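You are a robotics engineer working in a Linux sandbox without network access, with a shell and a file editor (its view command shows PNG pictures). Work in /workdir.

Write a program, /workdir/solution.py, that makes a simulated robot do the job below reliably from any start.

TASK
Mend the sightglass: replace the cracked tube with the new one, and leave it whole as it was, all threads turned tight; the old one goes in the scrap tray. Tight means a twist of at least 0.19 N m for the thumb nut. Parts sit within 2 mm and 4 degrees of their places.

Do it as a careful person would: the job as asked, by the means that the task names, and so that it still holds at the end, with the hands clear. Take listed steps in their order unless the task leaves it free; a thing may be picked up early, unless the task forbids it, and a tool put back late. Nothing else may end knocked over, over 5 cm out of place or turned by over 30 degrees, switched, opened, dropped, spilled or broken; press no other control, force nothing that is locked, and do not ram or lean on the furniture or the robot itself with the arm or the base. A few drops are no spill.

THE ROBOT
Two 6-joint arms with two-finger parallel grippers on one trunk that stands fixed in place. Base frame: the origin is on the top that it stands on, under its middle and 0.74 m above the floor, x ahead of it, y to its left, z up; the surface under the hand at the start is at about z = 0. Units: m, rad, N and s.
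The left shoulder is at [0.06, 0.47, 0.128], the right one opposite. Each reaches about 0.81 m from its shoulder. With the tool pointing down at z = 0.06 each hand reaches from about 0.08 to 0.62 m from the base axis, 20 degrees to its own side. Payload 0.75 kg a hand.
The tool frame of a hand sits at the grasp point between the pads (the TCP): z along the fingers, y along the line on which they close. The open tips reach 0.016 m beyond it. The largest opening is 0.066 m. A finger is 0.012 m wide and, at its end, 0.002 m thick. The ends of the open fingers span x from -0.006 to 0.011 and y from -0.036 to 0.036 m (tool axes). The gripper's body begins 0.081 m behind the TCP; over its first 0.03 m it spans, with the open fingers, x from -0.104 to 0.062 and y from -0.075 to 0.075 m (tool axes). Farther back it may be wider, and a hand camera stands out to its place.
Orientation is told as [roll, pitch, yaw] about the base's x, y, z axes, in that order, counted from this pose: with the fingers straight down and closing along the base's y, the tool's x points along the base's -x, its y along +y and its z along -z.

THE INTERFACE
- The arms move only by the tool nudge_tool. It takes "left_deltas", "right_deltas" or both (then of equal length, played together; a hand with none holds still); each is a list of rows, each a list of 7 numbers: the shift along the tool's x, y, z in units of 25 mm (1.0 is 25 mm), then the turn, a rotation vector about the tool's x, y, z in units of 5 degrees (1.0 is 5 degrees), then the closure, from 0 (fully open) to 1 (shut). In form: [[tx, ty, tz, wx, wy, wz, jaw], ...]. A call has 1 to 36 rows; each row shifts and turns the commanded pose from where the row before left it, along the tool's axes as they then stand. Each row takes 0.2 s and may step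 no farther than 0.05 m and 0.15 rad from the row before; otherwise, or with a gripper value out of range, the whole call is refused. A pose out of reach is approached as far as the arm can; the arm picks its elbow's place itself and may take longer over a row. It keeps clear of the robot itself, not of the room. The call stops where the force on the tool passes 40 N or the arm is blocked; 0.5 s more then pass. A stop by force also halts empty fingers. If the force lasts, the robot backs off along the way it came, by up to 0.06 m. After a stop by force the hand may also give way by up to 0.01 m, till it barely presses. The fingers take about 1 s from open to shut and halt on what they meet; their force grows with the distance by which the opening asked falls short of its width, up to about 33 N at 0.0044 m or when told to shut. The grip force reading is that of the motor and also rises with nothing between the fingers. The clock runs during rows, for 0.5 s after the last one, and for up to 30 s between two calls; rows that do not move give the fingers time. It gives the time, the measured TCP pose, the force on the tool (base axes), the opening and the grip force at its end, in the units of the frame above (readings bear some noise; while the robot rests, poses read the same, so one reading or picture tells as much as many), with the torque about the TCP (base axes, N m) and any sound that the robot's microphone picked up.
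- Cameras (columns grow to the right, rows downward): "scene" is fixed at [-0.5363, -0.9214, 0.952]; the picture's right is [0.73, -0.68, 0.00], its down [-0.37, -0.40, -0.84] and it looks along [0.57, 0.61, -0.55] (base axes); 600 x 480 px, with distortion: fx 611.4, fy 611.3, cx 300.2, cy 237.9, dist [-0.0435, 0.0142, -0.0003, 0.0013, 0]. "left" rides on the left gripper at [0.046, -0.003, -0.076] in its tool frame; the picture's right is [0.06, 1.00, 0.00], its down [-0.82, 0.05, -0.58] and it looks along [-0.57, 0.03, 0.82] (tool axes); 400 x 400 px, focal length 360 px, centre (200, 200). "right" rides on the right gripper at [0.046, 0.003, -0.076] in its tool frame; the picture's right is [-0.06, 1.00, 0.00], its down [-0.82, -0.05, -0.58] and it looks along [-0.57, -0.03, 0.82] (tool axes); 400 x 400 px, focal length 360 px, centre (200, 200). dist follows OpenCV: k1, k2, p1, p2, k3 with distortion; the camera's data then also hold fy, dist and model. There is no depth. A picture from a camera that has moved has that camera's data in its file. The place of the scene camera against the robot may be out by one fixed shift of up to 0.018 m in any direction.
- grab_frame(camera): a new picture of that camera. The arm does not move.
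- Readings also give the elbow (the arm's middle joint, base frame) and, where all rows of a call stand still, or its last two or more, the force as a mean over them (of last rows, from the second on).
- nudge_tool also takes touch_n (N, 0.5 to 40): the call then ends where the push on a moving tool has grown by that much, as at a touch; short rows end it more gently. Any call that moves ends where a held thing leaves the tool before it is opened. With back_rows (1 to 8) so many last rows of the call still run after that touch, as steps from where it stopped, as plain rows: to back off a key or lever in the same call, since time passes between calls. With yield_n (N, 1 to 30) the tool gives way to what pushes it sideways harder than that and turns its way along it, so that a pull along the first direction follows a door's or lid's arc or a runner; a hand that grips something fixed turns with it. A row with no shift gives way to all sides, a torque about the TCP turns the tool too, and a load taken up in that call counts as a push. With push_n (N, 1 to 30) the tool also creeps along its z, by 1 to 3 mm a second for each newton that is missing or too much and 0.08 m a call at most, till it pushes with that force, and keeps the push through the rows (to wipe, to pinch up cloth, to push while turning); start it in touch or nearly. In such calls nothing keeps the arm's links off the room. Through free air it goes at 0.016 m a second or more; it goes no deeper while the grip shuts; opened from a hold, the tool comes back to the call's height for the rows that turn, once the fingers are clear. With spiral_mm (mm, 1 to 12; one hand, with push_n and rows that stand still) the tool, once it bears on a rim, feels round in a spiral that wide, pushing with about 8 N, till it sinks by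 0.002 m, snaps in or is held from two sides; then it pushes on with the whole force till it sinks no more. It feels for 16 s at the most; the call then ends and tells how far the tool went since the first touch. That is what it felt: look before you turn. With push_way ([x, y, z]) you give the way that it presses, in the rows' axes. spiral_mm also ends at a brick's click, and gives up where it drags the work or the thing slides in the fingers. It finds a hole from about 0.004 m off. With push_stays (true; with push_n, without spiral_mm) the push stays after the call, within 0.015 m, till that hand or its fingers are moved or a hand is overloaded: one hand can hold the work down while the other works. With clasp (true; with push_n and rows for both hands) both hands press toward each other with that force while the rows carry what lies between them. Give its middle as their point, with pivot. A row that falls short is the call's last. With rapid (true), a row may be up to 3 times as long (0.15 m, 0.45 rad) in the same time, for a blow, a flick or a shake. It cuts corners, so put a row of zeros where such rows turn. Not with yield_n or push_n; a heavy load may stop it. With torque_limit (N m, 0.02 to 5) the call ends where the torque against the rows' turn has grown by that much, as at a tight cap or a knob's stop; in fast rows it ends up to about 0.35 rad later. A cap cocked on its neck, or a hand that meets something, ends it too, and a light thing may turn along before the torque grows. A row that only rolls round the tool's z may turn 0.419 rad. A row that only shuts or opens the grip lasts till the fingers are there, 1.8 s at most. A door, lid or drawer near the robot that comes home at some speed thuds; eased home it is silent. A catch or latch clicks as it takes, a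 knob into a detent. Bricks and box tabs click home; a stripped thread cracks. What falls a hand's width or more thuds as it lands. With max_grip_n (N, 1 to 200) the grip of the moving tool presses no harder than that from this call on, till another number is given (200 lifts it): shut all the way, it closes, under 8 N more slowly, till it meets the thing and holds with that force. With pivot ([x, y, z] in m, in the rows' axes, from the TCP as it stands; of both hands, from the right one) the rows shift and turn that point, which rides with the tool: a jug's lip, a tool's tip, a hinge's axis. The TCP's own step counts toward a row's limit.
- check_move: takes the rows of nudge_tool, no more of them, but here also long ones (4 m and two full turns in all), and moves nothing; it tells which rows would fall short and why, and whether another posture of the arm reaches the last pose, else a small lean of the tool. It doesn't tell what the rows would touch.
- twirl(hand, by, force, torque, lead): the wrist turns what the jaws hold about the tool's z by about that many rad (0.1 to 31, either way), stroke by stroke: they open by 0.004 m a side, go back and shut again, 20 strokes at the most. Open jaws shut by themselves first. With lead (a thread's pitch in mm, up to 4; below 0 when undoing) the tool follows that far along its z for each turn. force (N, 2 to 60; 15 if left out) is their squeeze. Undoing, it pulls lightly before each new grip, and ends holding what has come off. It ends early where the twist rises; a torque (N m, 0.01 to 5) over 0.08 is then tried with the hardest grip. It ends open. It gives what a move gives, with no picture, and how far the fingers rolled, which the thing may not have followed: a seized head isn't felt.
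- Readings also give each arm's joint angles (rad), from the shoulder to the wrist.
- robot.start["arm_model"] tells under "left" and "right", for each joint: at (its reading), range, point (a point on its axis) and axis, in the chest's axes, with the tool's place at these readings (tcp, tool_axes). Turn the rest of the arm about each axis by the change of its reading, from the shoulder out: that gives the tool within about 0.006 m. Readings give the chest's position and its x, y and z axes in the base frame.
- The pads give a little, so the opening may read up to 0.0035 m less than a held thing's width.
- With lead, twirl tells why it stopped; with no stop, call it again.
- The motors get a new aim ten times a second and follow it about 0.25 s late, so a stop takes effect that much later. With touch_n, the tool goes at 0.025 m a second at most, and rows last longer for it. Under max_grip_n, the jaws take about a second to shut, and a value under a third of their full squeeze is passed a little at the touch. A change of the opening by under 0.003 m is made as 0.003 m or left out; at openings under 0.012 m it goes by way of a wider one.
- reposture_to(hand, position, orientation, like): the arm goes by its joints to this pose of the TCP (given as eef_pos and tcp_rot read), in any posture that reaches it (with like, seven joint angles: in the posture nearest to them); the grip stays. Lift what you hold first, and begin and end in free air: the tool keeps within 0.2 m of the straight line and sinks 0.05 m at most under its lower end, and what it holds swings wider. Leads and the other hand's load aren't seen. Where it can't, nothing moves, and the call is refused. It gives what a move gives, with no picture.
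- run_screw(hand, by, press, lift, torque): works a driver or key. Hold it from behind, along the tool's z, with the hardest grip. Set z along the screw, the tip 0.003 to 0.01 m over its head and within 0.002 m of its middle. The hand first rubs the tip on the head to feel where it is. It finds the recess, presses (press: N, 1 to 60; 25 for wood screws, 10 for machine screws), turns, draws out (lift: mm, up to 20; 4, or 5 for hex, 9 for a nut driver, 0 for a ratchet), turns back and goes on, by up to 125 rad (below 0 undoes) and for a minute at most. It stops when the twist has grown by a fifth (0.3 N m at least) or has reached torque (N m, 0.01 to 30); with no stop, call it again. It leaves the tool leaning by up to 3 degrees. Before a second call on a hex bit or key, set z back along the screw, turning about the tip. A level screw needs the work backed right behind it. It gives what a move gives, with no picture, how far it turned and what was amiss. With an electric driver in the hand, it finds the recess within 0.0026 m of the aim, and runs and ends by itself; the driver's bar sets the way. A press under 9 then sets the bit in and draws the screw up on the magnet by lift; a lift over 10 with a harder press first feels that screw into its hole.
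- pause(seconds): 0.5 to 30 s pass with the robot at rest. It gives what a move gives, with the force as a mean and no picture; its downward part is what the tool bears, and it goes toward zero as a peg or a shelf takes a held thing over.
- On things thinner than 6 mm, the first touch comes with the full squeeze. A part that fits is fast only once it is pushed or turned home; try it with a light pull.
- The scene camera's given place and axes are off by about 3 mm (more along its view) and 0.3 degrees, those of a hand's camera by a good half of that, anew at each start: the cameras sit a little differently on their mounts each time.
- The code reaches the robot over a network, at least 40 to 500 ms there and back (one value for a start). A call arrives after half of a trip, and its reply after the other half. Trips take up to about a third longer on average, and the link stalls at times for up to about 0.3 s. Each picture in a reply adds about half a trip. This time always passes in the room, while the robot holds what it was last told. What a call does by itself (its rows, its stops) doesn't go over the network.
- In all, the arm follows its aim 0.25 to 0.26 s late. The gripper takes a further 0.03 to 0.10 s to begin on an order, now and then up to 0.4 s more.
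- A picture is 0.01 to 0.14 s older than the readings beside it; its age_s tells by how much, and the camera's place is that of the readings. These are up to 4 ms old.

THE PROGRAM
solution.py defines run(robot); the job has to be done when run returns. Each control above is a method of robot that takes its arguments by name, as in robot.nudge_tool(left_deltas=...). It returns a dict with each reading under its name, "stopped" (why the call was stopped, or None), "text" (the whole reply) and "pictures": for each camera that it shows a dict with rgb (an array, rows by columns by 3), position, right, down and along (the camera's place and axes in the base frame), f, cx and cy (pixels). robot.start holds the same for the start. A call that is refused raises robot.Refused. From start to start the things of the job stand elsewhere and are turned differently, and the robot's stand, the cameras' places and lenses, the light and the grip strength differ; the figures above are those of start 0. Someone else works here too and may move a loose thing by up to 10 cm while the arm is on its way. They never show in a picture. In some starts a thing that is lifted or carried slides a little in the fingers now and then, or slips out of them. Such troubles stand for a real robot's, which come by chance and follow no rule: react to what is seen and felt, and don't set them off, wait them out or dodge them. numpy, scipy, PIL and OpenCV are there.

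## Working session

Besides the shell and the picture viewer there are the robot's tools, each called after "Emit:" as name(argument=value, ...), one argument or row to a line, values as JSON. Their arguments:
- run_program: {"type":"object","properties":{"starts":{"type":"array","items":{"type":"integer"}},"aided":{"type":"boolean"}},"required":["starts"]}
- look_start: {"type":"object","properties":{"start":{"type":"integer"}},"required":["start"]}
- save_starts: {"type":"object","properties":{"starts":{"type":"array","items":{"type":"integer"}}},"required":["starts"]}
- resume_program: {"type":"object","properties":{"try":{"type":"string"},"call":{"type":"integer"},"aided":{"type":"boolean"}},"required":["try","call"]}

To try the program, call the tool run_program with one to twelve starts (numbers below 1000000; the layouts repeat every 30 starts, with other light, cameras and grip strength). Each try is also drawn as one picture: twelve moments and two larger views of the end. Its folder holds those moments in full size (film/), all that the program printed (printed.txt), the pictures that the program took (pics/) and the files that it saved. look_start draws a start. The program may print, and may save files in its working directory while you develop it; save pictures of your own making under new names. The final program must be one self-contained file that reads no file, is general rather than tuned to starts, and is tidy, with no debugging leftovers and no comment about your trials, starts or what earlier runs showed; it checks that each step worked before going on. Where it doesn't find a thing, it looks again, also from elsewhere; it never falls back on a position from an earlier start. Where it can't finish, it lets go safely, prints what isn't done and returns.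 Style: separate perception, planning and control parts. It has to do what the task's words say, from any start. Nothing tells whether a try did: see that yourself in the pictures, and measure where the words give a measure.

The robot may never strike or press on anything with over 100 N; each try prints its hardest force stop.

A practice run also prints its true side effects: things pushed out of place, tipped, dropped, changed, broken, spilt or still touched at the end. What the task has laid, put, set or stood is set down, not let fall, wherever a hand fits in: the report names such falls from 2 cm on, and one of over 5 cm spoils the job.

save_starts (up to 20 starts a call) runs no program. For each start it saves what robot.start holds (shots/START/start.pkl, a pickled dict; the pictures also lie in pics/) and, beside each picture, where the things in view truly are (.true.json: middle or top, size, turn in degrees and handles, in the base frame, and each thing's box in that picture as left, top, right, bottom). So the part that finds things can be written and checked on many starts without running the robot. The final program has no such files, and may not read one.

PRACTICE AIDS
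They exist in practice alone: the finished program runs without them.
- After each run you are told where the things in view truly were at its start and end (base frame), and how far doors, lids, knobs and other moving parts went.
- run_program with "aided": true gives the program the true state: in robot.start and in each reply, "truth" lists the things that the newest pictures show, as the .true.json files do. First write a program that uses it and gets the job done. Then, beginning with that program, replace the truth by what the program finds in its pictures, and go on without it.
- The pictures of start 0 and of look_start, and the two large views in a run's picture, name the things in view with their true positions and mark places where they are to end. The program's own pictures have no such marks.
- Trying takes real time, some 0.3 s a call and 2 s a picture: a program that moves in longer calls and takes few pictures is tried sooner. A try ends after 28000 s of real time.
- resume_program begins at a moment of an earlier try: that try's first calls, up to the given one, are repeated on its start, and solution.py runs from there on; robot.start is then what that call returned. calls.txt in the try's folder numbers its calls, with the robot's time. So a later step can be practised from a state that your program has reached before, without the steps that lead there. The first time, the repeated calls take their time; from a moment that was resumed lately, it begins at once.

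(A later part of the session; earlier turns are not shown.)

Emit:
run_program(
  starts=[297,298,299,360,361,362,363,364,365,366,367,368],
)

```text
start 297: the program ran to its end; ended at 1427 s after 908 calls; force stops 0; side effects: none; picture: runs/162_start297/film.png
truly, at the start (base frame, m): rubber seal middle [0.22, 0.11, 0.063], turned -90.0 degrees; new tube middle [0.288, 0.275, 0.038], turned 146.0 degrees; top flange middle [0.22, 0.11, 0.152], turned -90.0 degrees; thumb nut middle [0.264, 0.11, 0.164], turned -90.0 degrees; thumb nut middle [0.198, 0.148, 0.164], turned -90.0 degrees; thumb nut middle [0.198, 0.072, 0.164], turned -90.0 degrees; cracked tube middle [0.22, 0.11, 0.099], turned -90.0 degrees; scrap tray top [0.246, -0.216, 0.004], turned -123.0 degrees; leaflet middle [0.506, 0.252, 0.133], turned -81.0 degrees; scrap tray middle [0.246, -0.216, 0.02], turned -123.0 degrees
truly, at the end (base frame, m): rubber seal middle [0.22, 0.11, 0.063], turned -89.0 degrees; new tube middle [0.22, 0.11, 0.099], turned 72.0 degrees; rubber seal middle [0.22, 0.111, 0.134], turned -121.0 degrees; top flange middle [0.219, 0.111, 0.152], turned -90.0 degrees; thumb nut middle [0.264, 0.11, 0.164], turned -135.0 degrees; thumb nut middle [0.198, 0.148, 0.164], turned -32.0 degrees; thumb nut middle [0.198, 0.072, 0.164], turned -44.0 degrees; cracked tube middle [0.251, -0.214, 0.042], turned 144.0 degrees; scrap tray top [0.246, -0.216, 0.004], turned -123.0 degrees; scrap tray middle [0.246, -0.216, 0.02], turned -123.0 degrees; leaflet middle [0.506, 0.252, 0.133], turned -81.0 degrees
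The sight glass is mended and the cracked tube is in the scrap tray.

start 298: the program ran to its end; ended at 1384 s after 867 calls; force stops 0; side effects: none; picture: runs/162_start298/film.png
truly, at the start (base frame, m): new tube middle [0.183, 0.305, 0.038], turned -12.0 degrees; top flange middle [0.17, 0.11, 0.152], turned -90.0 degrees; thumb nut middle [0.214, 0.11, 0.164], turned -90.0 degrees; thumb nut middle [0.148, 0.148, 0.164], turned -90.0 degrees; thumb nut middle [0.148, 0.072, 0.164], turned -90.0 degrees; cracked tube middle [0.17, 0.11, 0.099], turned -90.0 degrees; scrap tray top [0.252, -0.155, 0.004], turned -124.0 degrees; leaflet middle [0.463, 0.228, 0.133], turned -92.0 degrees; scrap tray middle [0.252, -0.155, 0.02], turned -124.0 degrees
truly, at the end (base frame, m): rubber seal middle [0.17, 0.11, 0.063], turned -87.0 degrees; new tube middle [0.17, 0.11, 0.099], turned -27.0 degrees; rubber seal middle [0.17, 0.111, 0.134], turned -148.0 degrees; top flange middle [0.17, 0.109, 0.152], turned -90.0 degrees; thumb nut middle [0.214, 0.11, 0.164], turned -54.0 degrees; thumb nut middle [0.148, 0.148, 0.164], turned -35.0 degrees; thumb nut middle [0.148, 0.072, 0.164], turned -49.0 degrees; cracked tube middle [0.253, -0.153, 0.042], turned -103.0 degrees; leaflet middle [0.463, 0.228, 0.133], turned -92.0 degrees; scrap tray middle [0.252, -0.155, 0.02], turned -124.0 degrees
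The sight glass is mended and the cracked tube is in the scrap tray.

start 299: the program ran to its end; ended at 1485 s after 917 calls; force stops 0; side effects: none; picture: runs/162_start299/film.png
truly, at the start (base frame, m): new tube middle [0.21, 0.479, 0.038], turned -43.0 degrees; top flange middle [0.17, 0.11, 0.152], turned -90.0 degrees; thumb nut middle [0.214, 0.11, 0.164], turned -90.0 degrees; thumb nut middle [0.148, 0.148, 0.164], turned -90.0 degrees; thumb nut middle [0.148, 0.072, 0.164], turned -90.0 degrees; cracked tube middle [0.17, 0.11, 0.099], turned -90.0 degrees; scrap tray top [0.158, -0.096, 0.004], turned -116.0 degrees; leaflet middle [0.445, 0.289, 0.133], turned -74.0 degrees
truly, at the end (base frame, m): rubber seal middle [0.171, 0.11, 0.064], turned -88.0 degrees; new tube middle [0.17, 0.11, 0.099], turned -59.0 degrees; rubber seal middle [0.17, 0.109, 0.135], turned -88.0 degrees; top flange middle [0.17, 0.109, 0.153], turned -90.0 degrees; thumb nut middle [0.214, 0.11, 0.164], turned 140.0 degrees; thumb nut middle [0.148, 0.148, 0.164], turned 169.0 degrees; thumb nut middle [0.148, 0.072, 0.164], turned -99.0 degrees; cracked tube middle [0.161, -0.091, 0.042], turned -57.0 degrees; scrap tray top [0.158, -0.096, 0.004], turned -116.0 degrees; leaflet middle [0.445, 0.289, 0.133], turned -74.0 degrees
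The sight glass is mended and the cracked tube is in the scrap tray.

start 360: the program ran to its end; ended at 792 s after 491 calls; force stops 0; side effects: none; picture: runs/162_start360/film.png
truly, at the start (base frame, m): new tube middle [0.271, 0.253, 0.038], turned 127.0 degrees; top flange middle [0.22, 0.11, 0.152], turned -90.0 degrees; thumb nut middle [0.264, 0.11, 0.164], turned -90.0 degrees; thumb nut middle [0.198, 0.148, 0.164], turned -90.0 degrees; thumb nut middle [0.198, 0.072, 0.164], turned -90.0 degrees; cracked tube middle [0.22, 0.11, 0.099], turned -90.0 degrees; scrap tray top [0.143, -0.185, 0.004], turned -78.0 degrees; leaflet middle [0.513, 0.299, 0.133], turned -92.0 degrees
truly, at the end (base frame, m): rubber seal middle [0.119, -0.057, 0.006], turned -135.0 degrees; new tube middle [0.221, 0.107, 0.096], turned 155.0 degrees; rubber seal middle [0.221, 0.107, 0.132], turned -119.0 degrees; top flange middle [0.056, 0.241, 0.017], turned -75.0 degrees; thumb nut middle [0.177, 0.269, 0.018], turned -68.0 degrees; thumb nut middle [0.347, 0.329, 0.018], turned 45.0 degrees; thumb nut middle [-0.055, 0.282, 0.018], turned -75.0 degrees; cracked tube middle [0.119, -0.057, 0.041], turned -135.0 degrees; scrap tray top [0.143, -0.185, 0.004], turned -78.0 degrees; leaflet middle [0.513, 0.299, 0.133], turned -92.0 degrees; scrap tray middle [0.143, -0.185, 0.02], turned -78.0 degrees
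Stopped: the upper seal does not sit right.
Not done: put seal on, put flange on, put nuts on, tighten nuts, scrap tube

start 361: the program ran to its end; ended at 1757 s after 935 calls; force stops 0; side effects: none; picture: runs/162_start361/film.png
truly, at the start (base frame, m): rubber seal middle [0.22, 0.11, 0.063], turned -90.0 degrees; new tube middle [0.276, 0.314, 0.038], turned -121.0 degrees; top flange middle [0.22, 0.11, 0.152], turned -90.0 degrees; thumb nut middle [0.264, 0.11, 0.164], turned -90.0 degrees; thumb nut middle [0.198, 0.148, 0.164], turned -90.0 degrees; thumb nut middle [0.198, 0.072, 0.164], turned -90.0 degrees; cracked tube middle [0.22, 0.11, 0.099], turned -90.0 degrees; scrap tray top [0.287, -0.086, 0.004], turned -70.0 degrees; leaflet middle [0.488, 0.256, 0.133], turned -89.0 degrees; scrap tray middle [0.287, -0.086, 0.02], turned -70.0 degrees
truly, at the end (base frame, m): rubber seal middle [0.221, 0.11, 0.063], turned -92.0 degrees; new tube middle [0.221, 0.11, 0.099], turned -152.0 degrees; top flange middle [0.221, 0.11, 0.152], turned -90.0 degrees; thumb nut middle [0.264, 0.11, 0.164], turned 80.0 degrees; thumb nut middle [0.198, 0.148, 0.164], turned -130.0 degrees; thumb nut middle [0.198, 0.072, 0.163], turned -170.0 degrees; cracked tube middle [0.286, -0.082, 0.042], turned -134.0 degrees; scrap tray top [0.287, -0.086, 0.004], turned -70.0 degrees; leaflet middle [0.488, 0.256, 0.133], turned -89.0 degrees
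The sight glass is mended and the cracked tube is in the scrap tray.

start 362: the program ran to its end; ended at 1461 s after 861 calls; force stops 0; side effects: none; picture: runs/162_start362/film.png
truly, at the start (base frame, m): new tube middle [0.177, 0.252, 0.038], turned 138.0 degrees; top flange middle [0.17, 0.11, 0.152], turned -90.0 degrees; thumb nut middle [0.214, 0.11, 0.164], turned -90.0 degrees; thumb nut middle [0.148, 0.148, 0.164], turned -90.0 degrees; thumb nut middle [0.148, 0.072, 0.164], turned -90.0 degrees; cracked tube middle [0.17, 0.11, 0.099], turned -90.0 degrees; scrap tray top [0.119, -0.193, 0.004], turned -103.0 degrees; leaflet middle [0.454, 0.189, 0.133], turned -87.0 degrees
truly, at the end (base frame, m): rubber seal middle [0.17, 0.11, 0.063], turned -89.0 degrees; new tube middle [0.17, 0.11, 0.099], turned 75.0 degrees; rubber seal middle [0.17, 0.11, 0.134], turned -124.0 degrees; top flange middle [0.17, 0.11, 0.152], turned -90.0 degrees; thumb nut middle [0.214, 0.11, 0.164], turned -57.0 degrees; thumb nut middle [0.148, 0.148, 0.164], turned -26.0 degrees; thumb nut middle [0.148, 0.072, 0.164], turned -50.0 degrees; cracked tube middle [0.12, -0.189, 0.042], turned -75.0 degrees; leaflet middle [0.454, 0.189, 0.133], turned -87.0 degrees; scrap tray middle [0.119, -0.193, 0.02], turned -103.0 degrees
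The sight glass is mended and the cracked tube is in the scrap tray.

start 363: the program ran to its end; ended at 1399 s after 882 calls; force stops 0; side effects: none; picture: runs/162_start363/film.png
truly, at the start (base frame, m): new tube middle [0.051, 0.316, 0.038], turned 94.0 degrees; top flange middle [0.17, 0.11, 0.152], turned -90.0 degrees; thumb nut middle [0.214, 0.11, 0.164], turned -90.0 degrees; thumb nut middle [0.148, 0.148, 0.164], turned -90.0 degrees; thumb nut middle [0.148, 0.072, 0.164], turned -90.0 degrees; cracked tube middle [0.17, 0.11, 0.099], turned -90.0 degrees; scrap tray top [0.336, -0.1, 0.004], turned -111.0 degrees; leaflet middle [0.422, 0.431, 0.133], turned -75.0 degrees
truly, at the end (base frame, m): new tube middle [0.17, 0.11, 0.099], turned 64.0 degrees; rubber seal middle [0.171, 0.109, 0.135], turned -134.0 degrees; top flange middle [0.171, 0.109, 0.153], turned -90.0 degrees; thumb nut middle [0.214, 0.11, 0.163], turned 150.0 degrees; thumb nut middle [0.148, 0.148, 0.164], turned 155.0 degrees; thumb nut middle [0.148, 0.072, 0.164], turned 146.0 degrees; cracked tube middle [0.337, -0.108, 0.042], turned -135.0 degrees; scrap tray top [0.336, -0.1, 0.004], turned -111.0 degrees; leaflet middle [0.422, 0.431, 0.133], turned -75.0 degrees
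The sight glass is mended and the cracked tube is in the scrap tray.

start 364: the program ran to its end; ended at 1326 s after 854 calls; force stops 0; side effects: none; picture: runs/162_start364/film.png
truly, at the start (base frame, m): new tube middle [0.033, 0.313, 0.038], turned 145.0 degrees; top flange middle [0.17, 0.11, 0.152], turned -90.0 degrees; thumb nut middle [0.214, 0.11, 0.164], turned -90.0 degrees; thumb nut middle [0.148, 0.148, 0.164], turned -90.0 degrees; thumb nut middle [0.148, 0.072, 0.164], turned -90.0 degrees; cracked tube middle [0.17, 0.11, 0.099], turned -90.0 degrees; scrap tray top [0.26, -0.135, 0.004], turned -85.0 degrees; leaflet middle [0.424, 0.314, 0.133], turned -77.0 degrees
truly, at the end (base frame, m): new tube middle [0.17, 0.11, 0.099], turned 130.0 degrees; rubber seal middle [0.17, 0.11, 0.134], turned -147.0 degrees; top flange middle [0.17, 0.109, 0.152], turned -90.0 degrees; thumb nut middle [0.214, 0.11, 0.164], turned -47.0 degrees; thumb nut middle [0.148, 0.148, 0.164], turned -19.0 degrees; thumb nut middle [0.148, 0.072, 0.164], turned -93.0 degrees; cracked tube middle [0.261, -0.138, 0.042], turned -76.0 degrees; leaflet middle [0.424, 0.314, 0.133], turned -77.0 degrees
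The sight glass is mended and the cracked tube is in the scrap tray.

start 365: the program ran to its end; ended at 1021 s after 585 calls; force stops 0; side effects: none; picture: runs/162_start365/film.png
truly, at the start (base frame, m): new tube middle [0.015, 0.102, 0.038], turned 33.0 degrees; top flange middle [0.17, 0.11, 0.152], turned -90.0 degrees; thumb nut middle [0.214, 0.11, 0.164], turned -90.0 degrees; thumb nut middle [0.148, 0.148, 0.164], turned -90.0 degrees; thumb nut middle [0.148, 0.072, 0.164], turned -90.0 degrees; cracked tube middle [0.17, 0.11, 0.099], turned -90.0 degrees; scrap tray top [0.198, -0.226, 0.004], turned -66.0 degrees; leaflet middle [0.453, 0.317, 0.133], turned -81.0 degrees; scrap tray middle [0.198, -0.226, 0.02], turned -66.0 degrees
truly, at the end (base frame, m): rubber seal middle [0.17, 0.109, 0.063], turned -91.0 degrees; new tube middle [0.17, 0.108, 0.099], turned 16.0 degrees; rubber seal middle [0.17, 0.108, 0.134], turned -74.0 degrees; top flange middle [0.193, 0.293, 0.017], turned -90.0 degrees; thumb nut middle [-0.026, 0.191, 0.018], turned -46.0 degrees; thumb nut middle [-0.046, 0.272, 0.018], turned -51.0 degrees; thumb nut middle [0.273, 0.384, 0.018], turned 43.0 degrees; cracked tube middle [0.307, -0.008, 0.038], turned -75.0 degrees; scrap tray top [0.198, -0.226, 0.004], turned -66.0 degrees; leaflet middle [0.453, 0.317, 0.133], turned -81.0 degrees; scrap tray middle [0.198, -0.226, 0.02], turned -66.0 degrees
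Stopped: the upper seal does not sit right.
Not done: put seal on, put flange on, put nuts on, tighten nuts, scrap tube

start 366: the program ran to its end; ended at 1341 s after 847 calls; force stops 0; side effects: none; picture: runs/162_start366/film.png
truly, at the start (base frame, m): new tube middle [0.13, 0.277, 0.038], turned -169.0 degrees; top flange middle [0.12, 0.11, 0.152], turned -90.0 degrees; thumb nut middle [0.164, 0.11, 0.164], turned -90.0 degrees; thumb nut middle [0.098, 0.148, 0.164], turned -90.0 degrees; thumb nut middle [0.098, 0.072, 0.164], turned -90.0 degrees; cracked tube middle [0.12, 0.11, 0.099], turned -90.0 degrees; leaflet middle [0.433, 0.25, 0.133], turned -88.0 degrees
truly, at the end (base frame, m): new tube middle [0.12, 0.111, 0.099], turned 175.0 degrees; rubber seal middle [0.12, 0.111, 0.134], turned -120.0 degrees; top flange middle [0.121, 0.111, 0.152], turned -90.0 degrees; thumb nut middle [0.164, 0.11, 0.164], turned -86.0 degrees; thumb nut middle [0.098, 0.148, 0.164], turned -64.0 degrees; thumb nut middle [0.098, 0.072, 0.164], turned -37.0 degrees; leaflet middle [0.433, 0.25, 0.133], turned -88.0 degrees
The sight glass is mended and the cracked tube is in the scrap tray.

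start 367: the program ran to its end; ended at 1603 s after 989 calls; force stops 0; side effects: none; picture: runs/162_start367/film.png
truly, at the start (base frame, m): new tube middle [0.082, 0.327, 0.038], turned -100.0 degrees; top flange middle [0.17, 0.11, 0.152], turned -90.0 degrees; thumb nut middle [0.214, 0.11, 0.164], turned -90.0 degrees; thumb nut middle [0.148, 0.148, 0.164], turned -90.0 degrees; thumb nut middle [0.148, 0.072, 0.164], turned -90.0 degrees; cracked tube middle [0.17, 0.11, 0.099], turned -90.0 degrees; scrap tray top [0.293, -0.226, 0.004], turned -91.0 degrees; leaflet middle [0.477, 0.177, 0.133], turned -80.0 degrees; scrap tray middle [0.293, -0.226, 0.02], turned -91.0 degrees
truly, at the end (base frame, m): new tube middle [0.17, 0.109, 0.099], turned -144.0 degrees; rubber seal middle [0.17, 0.109, 0.134], turned -177.0 degrees; top flange middle [0.171, 0.109, 0.152], turned -90.0 degrees; thumb nut middle [0.214, 0.11, 0.164], turned -108.0 degrees; thumb nut middle [0.148, 0.148, 0.164], turned -21.0 degrees; thumb nut middle [0.148, 0.072, 0.164], turned 132.0 degrees; cracked tube middle [0.294, -0.232, 0.042], turned -99.0 degrees; scrap tray top [0.293, -0.226, 0.004], turned -91.0 degrees; scrap tray middle [0.293, -0.226, 0.02], turned -91.0 degrees
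The sight glass is mended and the cracked tube is in the scrap tray.

start 368: the program ran to its end; ended at 1574 s after 932 calls; force stops 0; side effects: none; picture: runs/162_start368/film.png
truly, at the start (base frame, m): rubber seal middle [0.17, 0.11, 0.063], turned -90.0 degrees; new tube middle [0.337, 0.201, 0.038], turned -148.0 degrees; top flange middle [0.17, 0.11, 0.152], turned -90.0 degrees; thumb nut middle [0.214, 0.11, 0.164], turned -90.0 degrees; thumb nut middle [0.148, 0.148, 0.164], turned -90.0 degrees; thumb nut middle [0.148, 0.072, 0.164], turned -90.0 degrees; cracked tube middle [0.17, 0.11, 0.099], turned -90.0 degrees; scrap tray top [0.267, -0.105, 0.004], turned -116.0 degrees; leaflet middle [0.509, 0.208, 0.133], turned -91.0 degrees
truly, at the end (base frame, m): rubber seal middle [0.17, 0.11, 0.064], turned -89.0 degrees; new tube middle [0.17, 0.109, 0.099], turned 153.0 degrees; rubber seal middle [0.17, 0.109, 0.135], turned -88.0 degrees; top flange middle [0.17, 0.109, 0.153], turned -90.0 degrees; thumb nut middle [0.214, 0.11, 0.164], turned 154.0 degrees; thumb nut middle [0.148, 0.148, 0.164], turned 168.0 degrees; thumb nut middle [0.148, 0.072, 0.164], turned -105.0 degrees; cracked tube middle [0.269, -0.103, 0.042], turned -82.0 degrees; scrap tray top [0.267, -0.105, 0.004], turned -116.0 degrees; leaflet middle [0.509, 0.208, 0.133], turned -91.0 degrees
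The sight glass is mended and the cracked tube is in the scrap tray.
```

```bash
cd /workdir && cat > dev/sheet.py <<'EOF'
import cv2,glob,numpy as np,sys
d,a,b=sys.argv[1],int(sys.argv[2]),int(sys.argv[3]); sz=int(sys.argv[4]) if len(sys.argv)>4 else 400
fs=[f for f in sorted(glob.glob('/workdir/runs/%s/pics/*_[lr]*.png'%d),key=lambda f:int(f.split('/')[-1].split('_')[0])) if a<=int(f.split('/')[-1].split('_')[0])<=b]
ims=[cv2.resize((255*(cv2.imread(f)/255.)**0.7).astype(np.uint8),(sz,sz)) for f in fs]
for im,f in zip(ims,fs): cv2.putText(im,f.split('/')[-1],(5,15),0,0.5,(0,255,255))
c=min(len(ims),1600//sz)
while len(ims)%c: ims.append(np.zeros_like(ims[0]))
cv2.imwrite('/tmp/sheet.png',np.vstack([np.hstack(ims[k:k+c]) for k in range(0,len(ims),c)]))
EOF
ls runs/162_start360/pics | grep png | tr '\n' ' '; echo; grep grab runs/162_start360/calls.txt | cut -d' ' -f1 | tr '\n' ' '; echo; ls runs/162_start365/pics | grep png | tr '\n' ' '; echo;  grep grab runs/162_start365/calls.txt | cut -d' ' -f1 | tr '\n' ' '; python3 dev/sheet.py 162_start360 290 480
```

```text
000_left.png 000_right.png 000_scene.png 001_scene.png 005_left.png 008_left.png 012_left.png 015_left.png 019_left.png 022_left.png 023_scene.png 027_left.png 030_left.png 034_left.png 035_scene.png 040_left.png 044_left.png 090_left.png 111_left.png 157_left.png 181_left.png 216_left.png 236_left.png 255_left.png 277_left.png 295_left.png 316_left.png 342_left.png 346_left.png 363_left.png 374_left.png 398_left.png 406_left.png 411_left.png 415_left.png 431_left.png 451_left.png 455_left.png 477_left.png 495_left.png 499_left.png 518_left.png 536_left.png 
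1 4 7 10 13 16 19 20 23 26 29 30 34 37 72 90 129 150 181 200 218 239 256 276 300 304 320 331 354 362 366 370 386 405 409 430 447 451 470 487 
000_left.png 000_right.png 000_scene.png 001_scene.png 005_left.png 008_left.png 012_left.png 016_left.png 019_left.png 023_left.png 024_scene.png 028_left.png 031_left.png 035_left.png 036_scene.png 041_left.png 046_left.png 051_left.png 056_left.png 061_left.png 066_left.png 070_left.png 119_left.png 142_left.png 183_left.png 204_left.png 238_left.png 256_left.png 279_left.png 299_left.png 320_left.png 342_left.png 371_left.png 375_left.png 397_left.png 413_left.png 432_left.png 446_left.png 463_left.png 469_left.png 472_left.png 476_left.png 480_left.png 495_left.png 521_left.png 533_left.png 537_left.png 557_left.png 576_left.png 580_left.png 597_left.png 616_left.png 633_left.png 
1 4 7 10 13 16 19 20 23 26 29 30 34 38 42 46 50 54 57 96 117 152 171 202 219 240 259 279 300 328 332 353 368 387 400 416 422 425 429 433 447 472 484 488 507 526 530 546 565 581 
```

View /tmp/sheet.png

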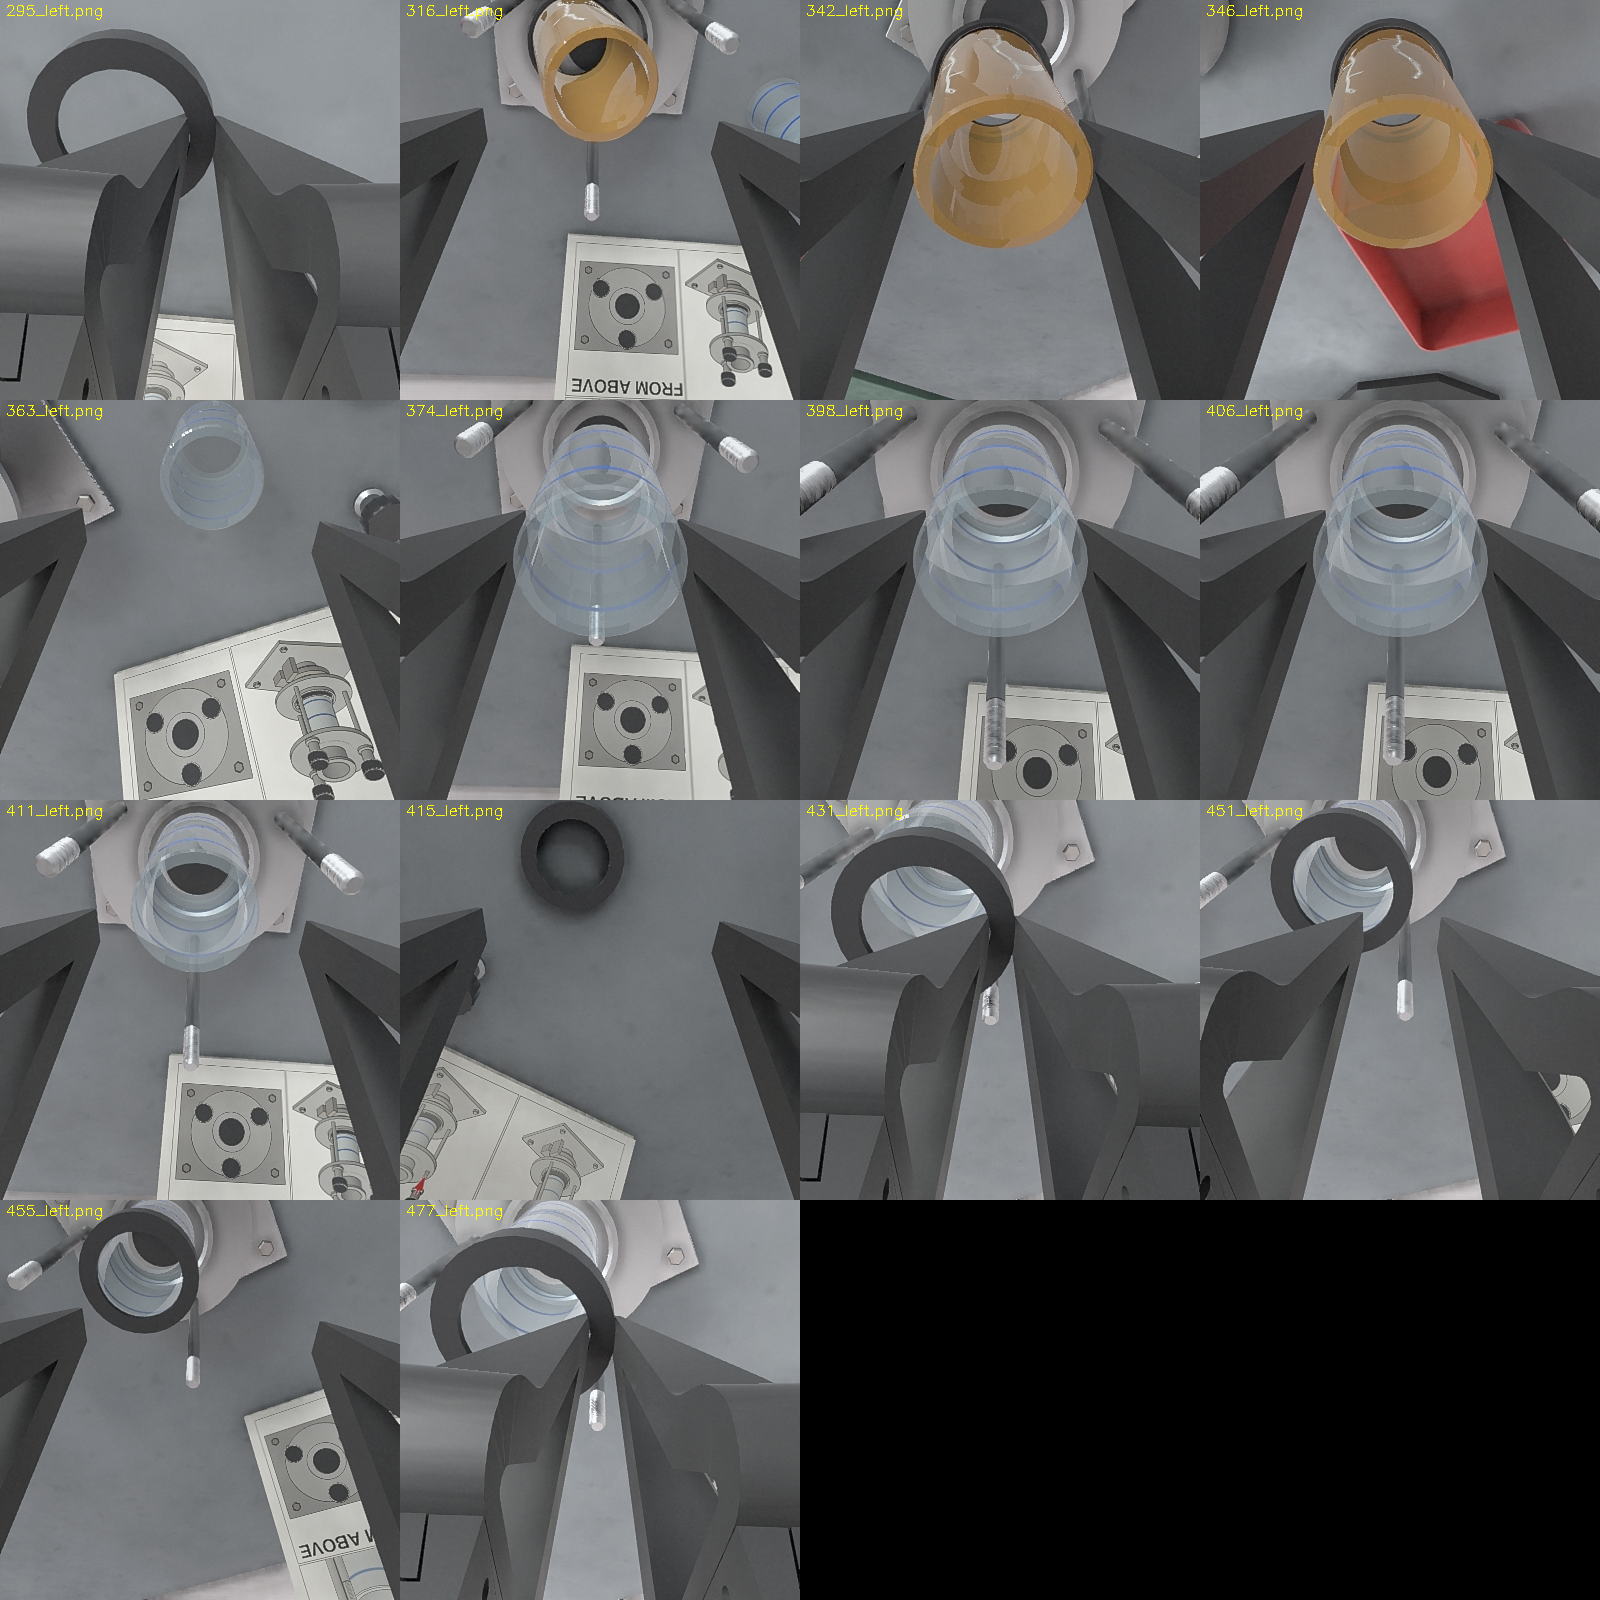

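```bash
cd /workdir; ls; wc -l src/*; cat src/70_job*
```

```text
__pycache__
build.sh
dev
pics
runs
shots
solution.py
src
start0
tools_list.py
   201 src/10_geometry.py
   225 src/20_parts.py
   258 src/30_perception.py
   233 src/35_finding.py
   213 src/40_planning.py
   377 src/50_arm.py
   522 src/60_skills.py
   288 src/70_job.py
  2317 total


# --------------------------------------------------------------------------------------
# The job
# --------------------------------------------------------------------------------------

class Job:
    """The left hand takes the glass apart and rebuilds it; the right one scraps the old tube."""

    # Looks at the glass: turn of the hand, its height, and how far back it stands.
    NEAR_LOOKS = [(0.6, 0.29, 0.05), (1.4, 0.25, 0.035), (0.6, 0.22, 0.02), (-0.3, 0.27, 0.045),
                  (-1.2, 0.24, 0.03), (0.0, 0.215, 0.015), (1.0, 0.27, 0.06), (-0.7, 0.25, 0.05)]
    FAR_LOOKS = [(0.0, 0.28, 0.14), (0.5, 0.24, 0.12), (-0.5, 0.24, 0.12), (0.0, 0.2, 0.11),
                 (0.9, 0.24, 0.11), (0.25, 0.26, 0.19), (-0.25, 0.22, 0.18), (-0.9, 0.24, 0.11)]

    def __init__(self, robot):
        self.robot = robot
        hands = Hand(robot, "left"), Hand(robot, "right")
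        self.bench = Bench(hands)
        self.left, self.right = (Worker(hand, self.bench) for hand in hands)
        self.glass = self.old_tube = self.new_tube = self.tray = None
        self.spots = {}

    def steps(self):
        return [self.find_glass, self.survey_bench, self.take_nuts_off, self.take_flange_off,
                self.take_seal_off, self.take_tube_out, self.put_tube_in, self.put_seal_on,
                self.put_flange_on, self.put_nuts_on, self.tighten_nuts, self.scrap_tube]

    # ---- finding things

    def scene(self):
        """A view from the fixed camera, brought into line with the glass once that is known."""
        view = View(self.robot.grab_frame(camera="scene")["pictures"]["scene"],
                    spread=spread(0.012, 0.3 * DEG))
        if self.glass:
            expected, bodies = view.T, self.glass.bodies()
            align_roughly(view, bodies, view, 25)
            fit([view], bodies, 2.0, {view: expected})
        view.spread = None
        return view

    def overviews(self, bearings=(-125, -70, -15), radius=0.13):
        """Views of the table from high above the left arm's base."""
        hand = self.left.hand
        for bearing in np.array(bearings) * DEG:
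            place = hand.chain.points[0] * (1, 1, 0) + radius * direction(bearing) + (0, 0, 0.31)
            self.left.travel(pointing_down(place, bearing))
            yield hand.view()

    def first_views(self):
        yield self.scene()
        self.left.withdraw()
        yield self.scene()
        yield from self.overviews((-70, -100, -45), 0.22)

    def find_glass(self):
        for worker in (self.left, self.right):
            worker.hand.find_mount(self.robot.start["pictures"][worker.hand.side])
        if self.right.hand.T[1, 3] > -0.35:
            self.right.withdraw()
        calibration = self.left.hand.calibration
        for view in self.first_views():
            for guess in glass_guesses(view):
                if self.left.calibrate(guess, OLD_TUBE, self.NEAR_LOOKS, 6):
                    calibration.anchor = calibration.stand()
                    self.glass = Glass(calibration.anchor)
                    self.old_tube = self.glass.tube
                    self.bench.things += self.glass.bodies()
                    return
                calibration.restart(guess)
        raise Unfinished("the sight glass is not to be found")

    def survey_bench(self):
        bench, left = self.bench, self.left
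        scenes, views = [self.scene()], list(self.overviews())
        scenes.append(self.scene())
        for find in (find_leaflet, find_tray):
            found = find([scenes[-1], *views], bench.things)
            found = found or find([self.scene(), *self.overviews((-40, -90), 0.2)], bench.things)
            bench.things += [found] if found else []
        bell = find_bell([*views, *scenes], bench.things)
        bench.things += [bell] if bell else []
        self.tray = next((thing for thing in bench.things if thing.shape is TRAY), None)
        middle = np.array([0.15, 0.25, 0])
        self.new_tube = tube = Part("new tube", NEW_TUBE, pose(middle))
        places = bench.free_places(tube, middle, (0.3, 0.35), 0.003)
        tube.T = (surest(find_on_table(views, NEW_TUBE, places, bench.things), 0.4) or tube).T
        left.seek(tube)
        bench.things.append(tube)
        bench.bare_within = bare_table(scenes + views, bench.things, self.glass.stand.T[:3, 3])
        self.plan_parking()

    # ---- moving parts

    def free_spot(self, hand, part):
        """A place on the table for a part; the right hand has to reach the old tube there."""
        stand = self.glass.stand
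        if part is self.old_tube:
            taker, near = self.right.hand, (self.tray or stand).T[:3, 3]
        else:
            taker, near = hand, hand.chain.points[0] + 0.25 * direction(hand.bearing(stand.T))
        return parking_spot(self.bench, hand, taker, part, near)

    def plan_parking(self):
        """Choose places for the parts that come off, the most demanding first."""
        glass, things = self.glass, self.bench.things
        for part in (glass.tube, glass.flange, glass.upper_seal, *glass.nuts):
            self.spots[part] = self.free_spot(self.left.hand, part)
            things.append(Body(part.shape, self.spots[part]))
        del things[-len(self.spots):]

    def fetch(self, worker, part):
        glass = self.glass
        if part not in glass.seated:
            worker.take_from_table(part)
        elif part.shape is NUT and np.linalg.norm(gap(part.T, glass.home(part))[:3]) < 3 * MM:
            worker.unscrew(glass, part)
        elif part.shape is FLANGE:
            worker.take_from_glass(glass, part, glass.rod_yaws, 0.021)
        elif part.shape is UPPER_SEAL:
            worker.take_from_glass(glass, part, ANY_YAW, 0.021)
        elif part.shape is NUT:
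            worker.take_from_glass(glass, part, ANY_YAW, 0.01)
        else:
            worker.take_tube_out(glass, part)

    def transfer(self, worker, part, put):
        """Fetch a part and put it somewhere; begin again if it slips away or is held aslant."""
        for _ in range(6):
            try:
                self.fetch(worker, part)
                if part.upturned:
                    self.spots[part] = turning_spot(self.bench, worker.hand, part)
                    self.put_on_table(worker)
                    worker.turn_over(part)
                elif part is self.old_tube or tilt(part.hold) < 10 * DEG:
                    return put()
                else:
                    self.put_on_table(worker)
            except Dropped:
                worker.back_off(part)
                if worker is self.right and self.sees_tube_in_tray():
                    return
                if worker is self.right or not worker.sees_on_glass(self.glass, part):
                    worker.seek(part)
        raise Unfinished(f"the {part.name} keeps slipping from the fingers")

    def put_on_table(self, worker):
        """Stand what a hand holds on its planned place, or else on any that is free."""
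        bench, part = self.bench, worker.hand.load
        spot = self.spots.pop(part, None)
        for _ in range(12):
            if spot is None or bench.clearance(apply(spot, part.shape.hull()), part) < 0.012:
                spot = self.free_spot(worker.hand, part)
            with suppress(Unreachable):
                if worker.set_down(worker.hover(spot)[0]):
                    return
            bench.rule_out(spot)
            spot = None
        raise Unfinished(f"the {part.name} cannot be put down")

    def park(self, part):
        """Take a part out of the glass and stand it on the table."""
        self.transfer(self.left, part, lambda: self.put_on_table(self.left))

    def fit_in(self, part, yaws=ANY_YAW):
        """Put a part where it belongs in the glass; if it does not sit there, take it out again."""
        glass, left = self.glass, self.left

        def put():
            if part.shape is NUT:
                return left.screw_on(glass)
            left.insert(glass, yaws)
            if part.shape is NEW_TUBE:
                left.centre_tube(glass)
            left.release()

        for _ in range(3):
            self.transfer(left, part, put)
            glass.add(part)
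            if part.shape is UPPER_SEAL and part.T[2, 3] > glass.home(part)[2, 3] + 2.5 * MM:
                left.press_seal_home(glass)
            if left.sees_seated(glass, part):
                return
        raise Unfinished(f"the {part.name} does not sit right")

    # ---- the steps

    def take_nuts_off(self):
        for nut in self.glass.nuts:
            self.park(nut)

    def take_flange_off(self):
        self.park(self.glass.flange)

    def take_seal_off(self):
        self.park(self.glass.upper_seal)

    def take_tube_out(self):
        self.park(self.old_tube)

    def put_tube_in(self):
        self.glass.tube = self.new_tube
        self.fit_in(self.new_tube, self.glass.rod_yaws)

    def put_seal_on(self):
        self.fit_in(self.glass.upper_seal)

    def put_flange_on(self):
        self.fit_in(self.glass.flange, self.glass.rod_yaws)

    def put_nuts_on(self):
        for nut in self.glass.nuts:
            self.fit_in(nut)

    def tighten_nuts(self):
        glass, left = self.glass, self.left
        for _ in range(10):
            if all([left.tighten(glass, nut, 120 * DEG) for nut in glass.nuts]):
                left.withdraw()
                return
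        raise Unfinished("the thumb nuts do not come tight")

    def sees_tube_in_tray(self):
        """Find the tray anew with the right hand's camera; True if the cracked tube is in it."""
        bench = self.bench
        centre = self.tray.T[:3, 3] if self.tray else self.old_tube.T[:3, 3] - (0, 0.15, 0)
        bench.things = bench.without(self.tray)
        for view, _ in self.right.roam(centre, 0.26, 0.15):
            self.tray = find_tray([view], bench.things)
            if self.tray:
                bench.things.append(self.tray)
                return holds_amber(view, self.tray)
        raise Unfinished("the scrap tray is not to be found")

    def put_in_tray(self):
        """Put the held tube into the tray, or beside it if the tray is no longer where it was."""
        right, tube = self.right, self.old_tube
        goal, view = right.hover(raised(self.tray.T, TRAY_FLOOR), [self.tray])
        tray = Body(TRAY, self.tray.T, spread((4 * MM, 4 * MM, MM), (0, 0, 2 * DEG)))
        view.mask(tube)
        fit([view], [tray], 8.0)
        if tray.support > 0.4 and right.set_down(goal):
            return
        self.put_on_table(right)

    def scrap_tube(self):
        glass, right, tube = self.glass, self.right, self.old_tube
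        if not right.calibrate(glass.stand.T, NEW_TUBE, self.FAR_LOOKS, 4):
            raise Unfinished("the right hand does not find the sight glass")
        right.hand.calibration.anchor = glass.stand.T
        for _ in range(4):
            if self.sees_tube_in_tray():
                right.withdraw()
                return
            self.transfer(right, tube, self.put_in_tray)
        raise Unfinished("the cracked tube is not in the scrap tray")

    # ---- giving up

    def let_go(self):
        """Stand what the hands still hold on the table, and take the hands away."""
        troubles = Unfinished, Dropped, self.robot.Refused
        for worker in (self.left, self.right):
            hand = worker.hand
            with suppress(*troubles):
                if hand.load:
                    self.put_on_table(worker)
            with suppress(*troubles):
                if hand.load:
                    worker.set_down_here()
                elif hand.jaw == 1:
                    hand.grip(JAW_TRAVEL / 2)
                worker.withdraw()


def run(robot):
    job = Job(robot)
    steps = job.steps()
    try:
        while steps:
            steps[0]()
            steps.pop(0)
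        print("The sight glass is mended and the cracked tube is in the scrap tray.")
    except (Unfinished, robot.Refused) as reason:
        print(f"Stopped: {reason}.")
        print("Not done:", ", ".join(step.__name__.replace("_", " ") for step in steps))
        job.let_go()
```

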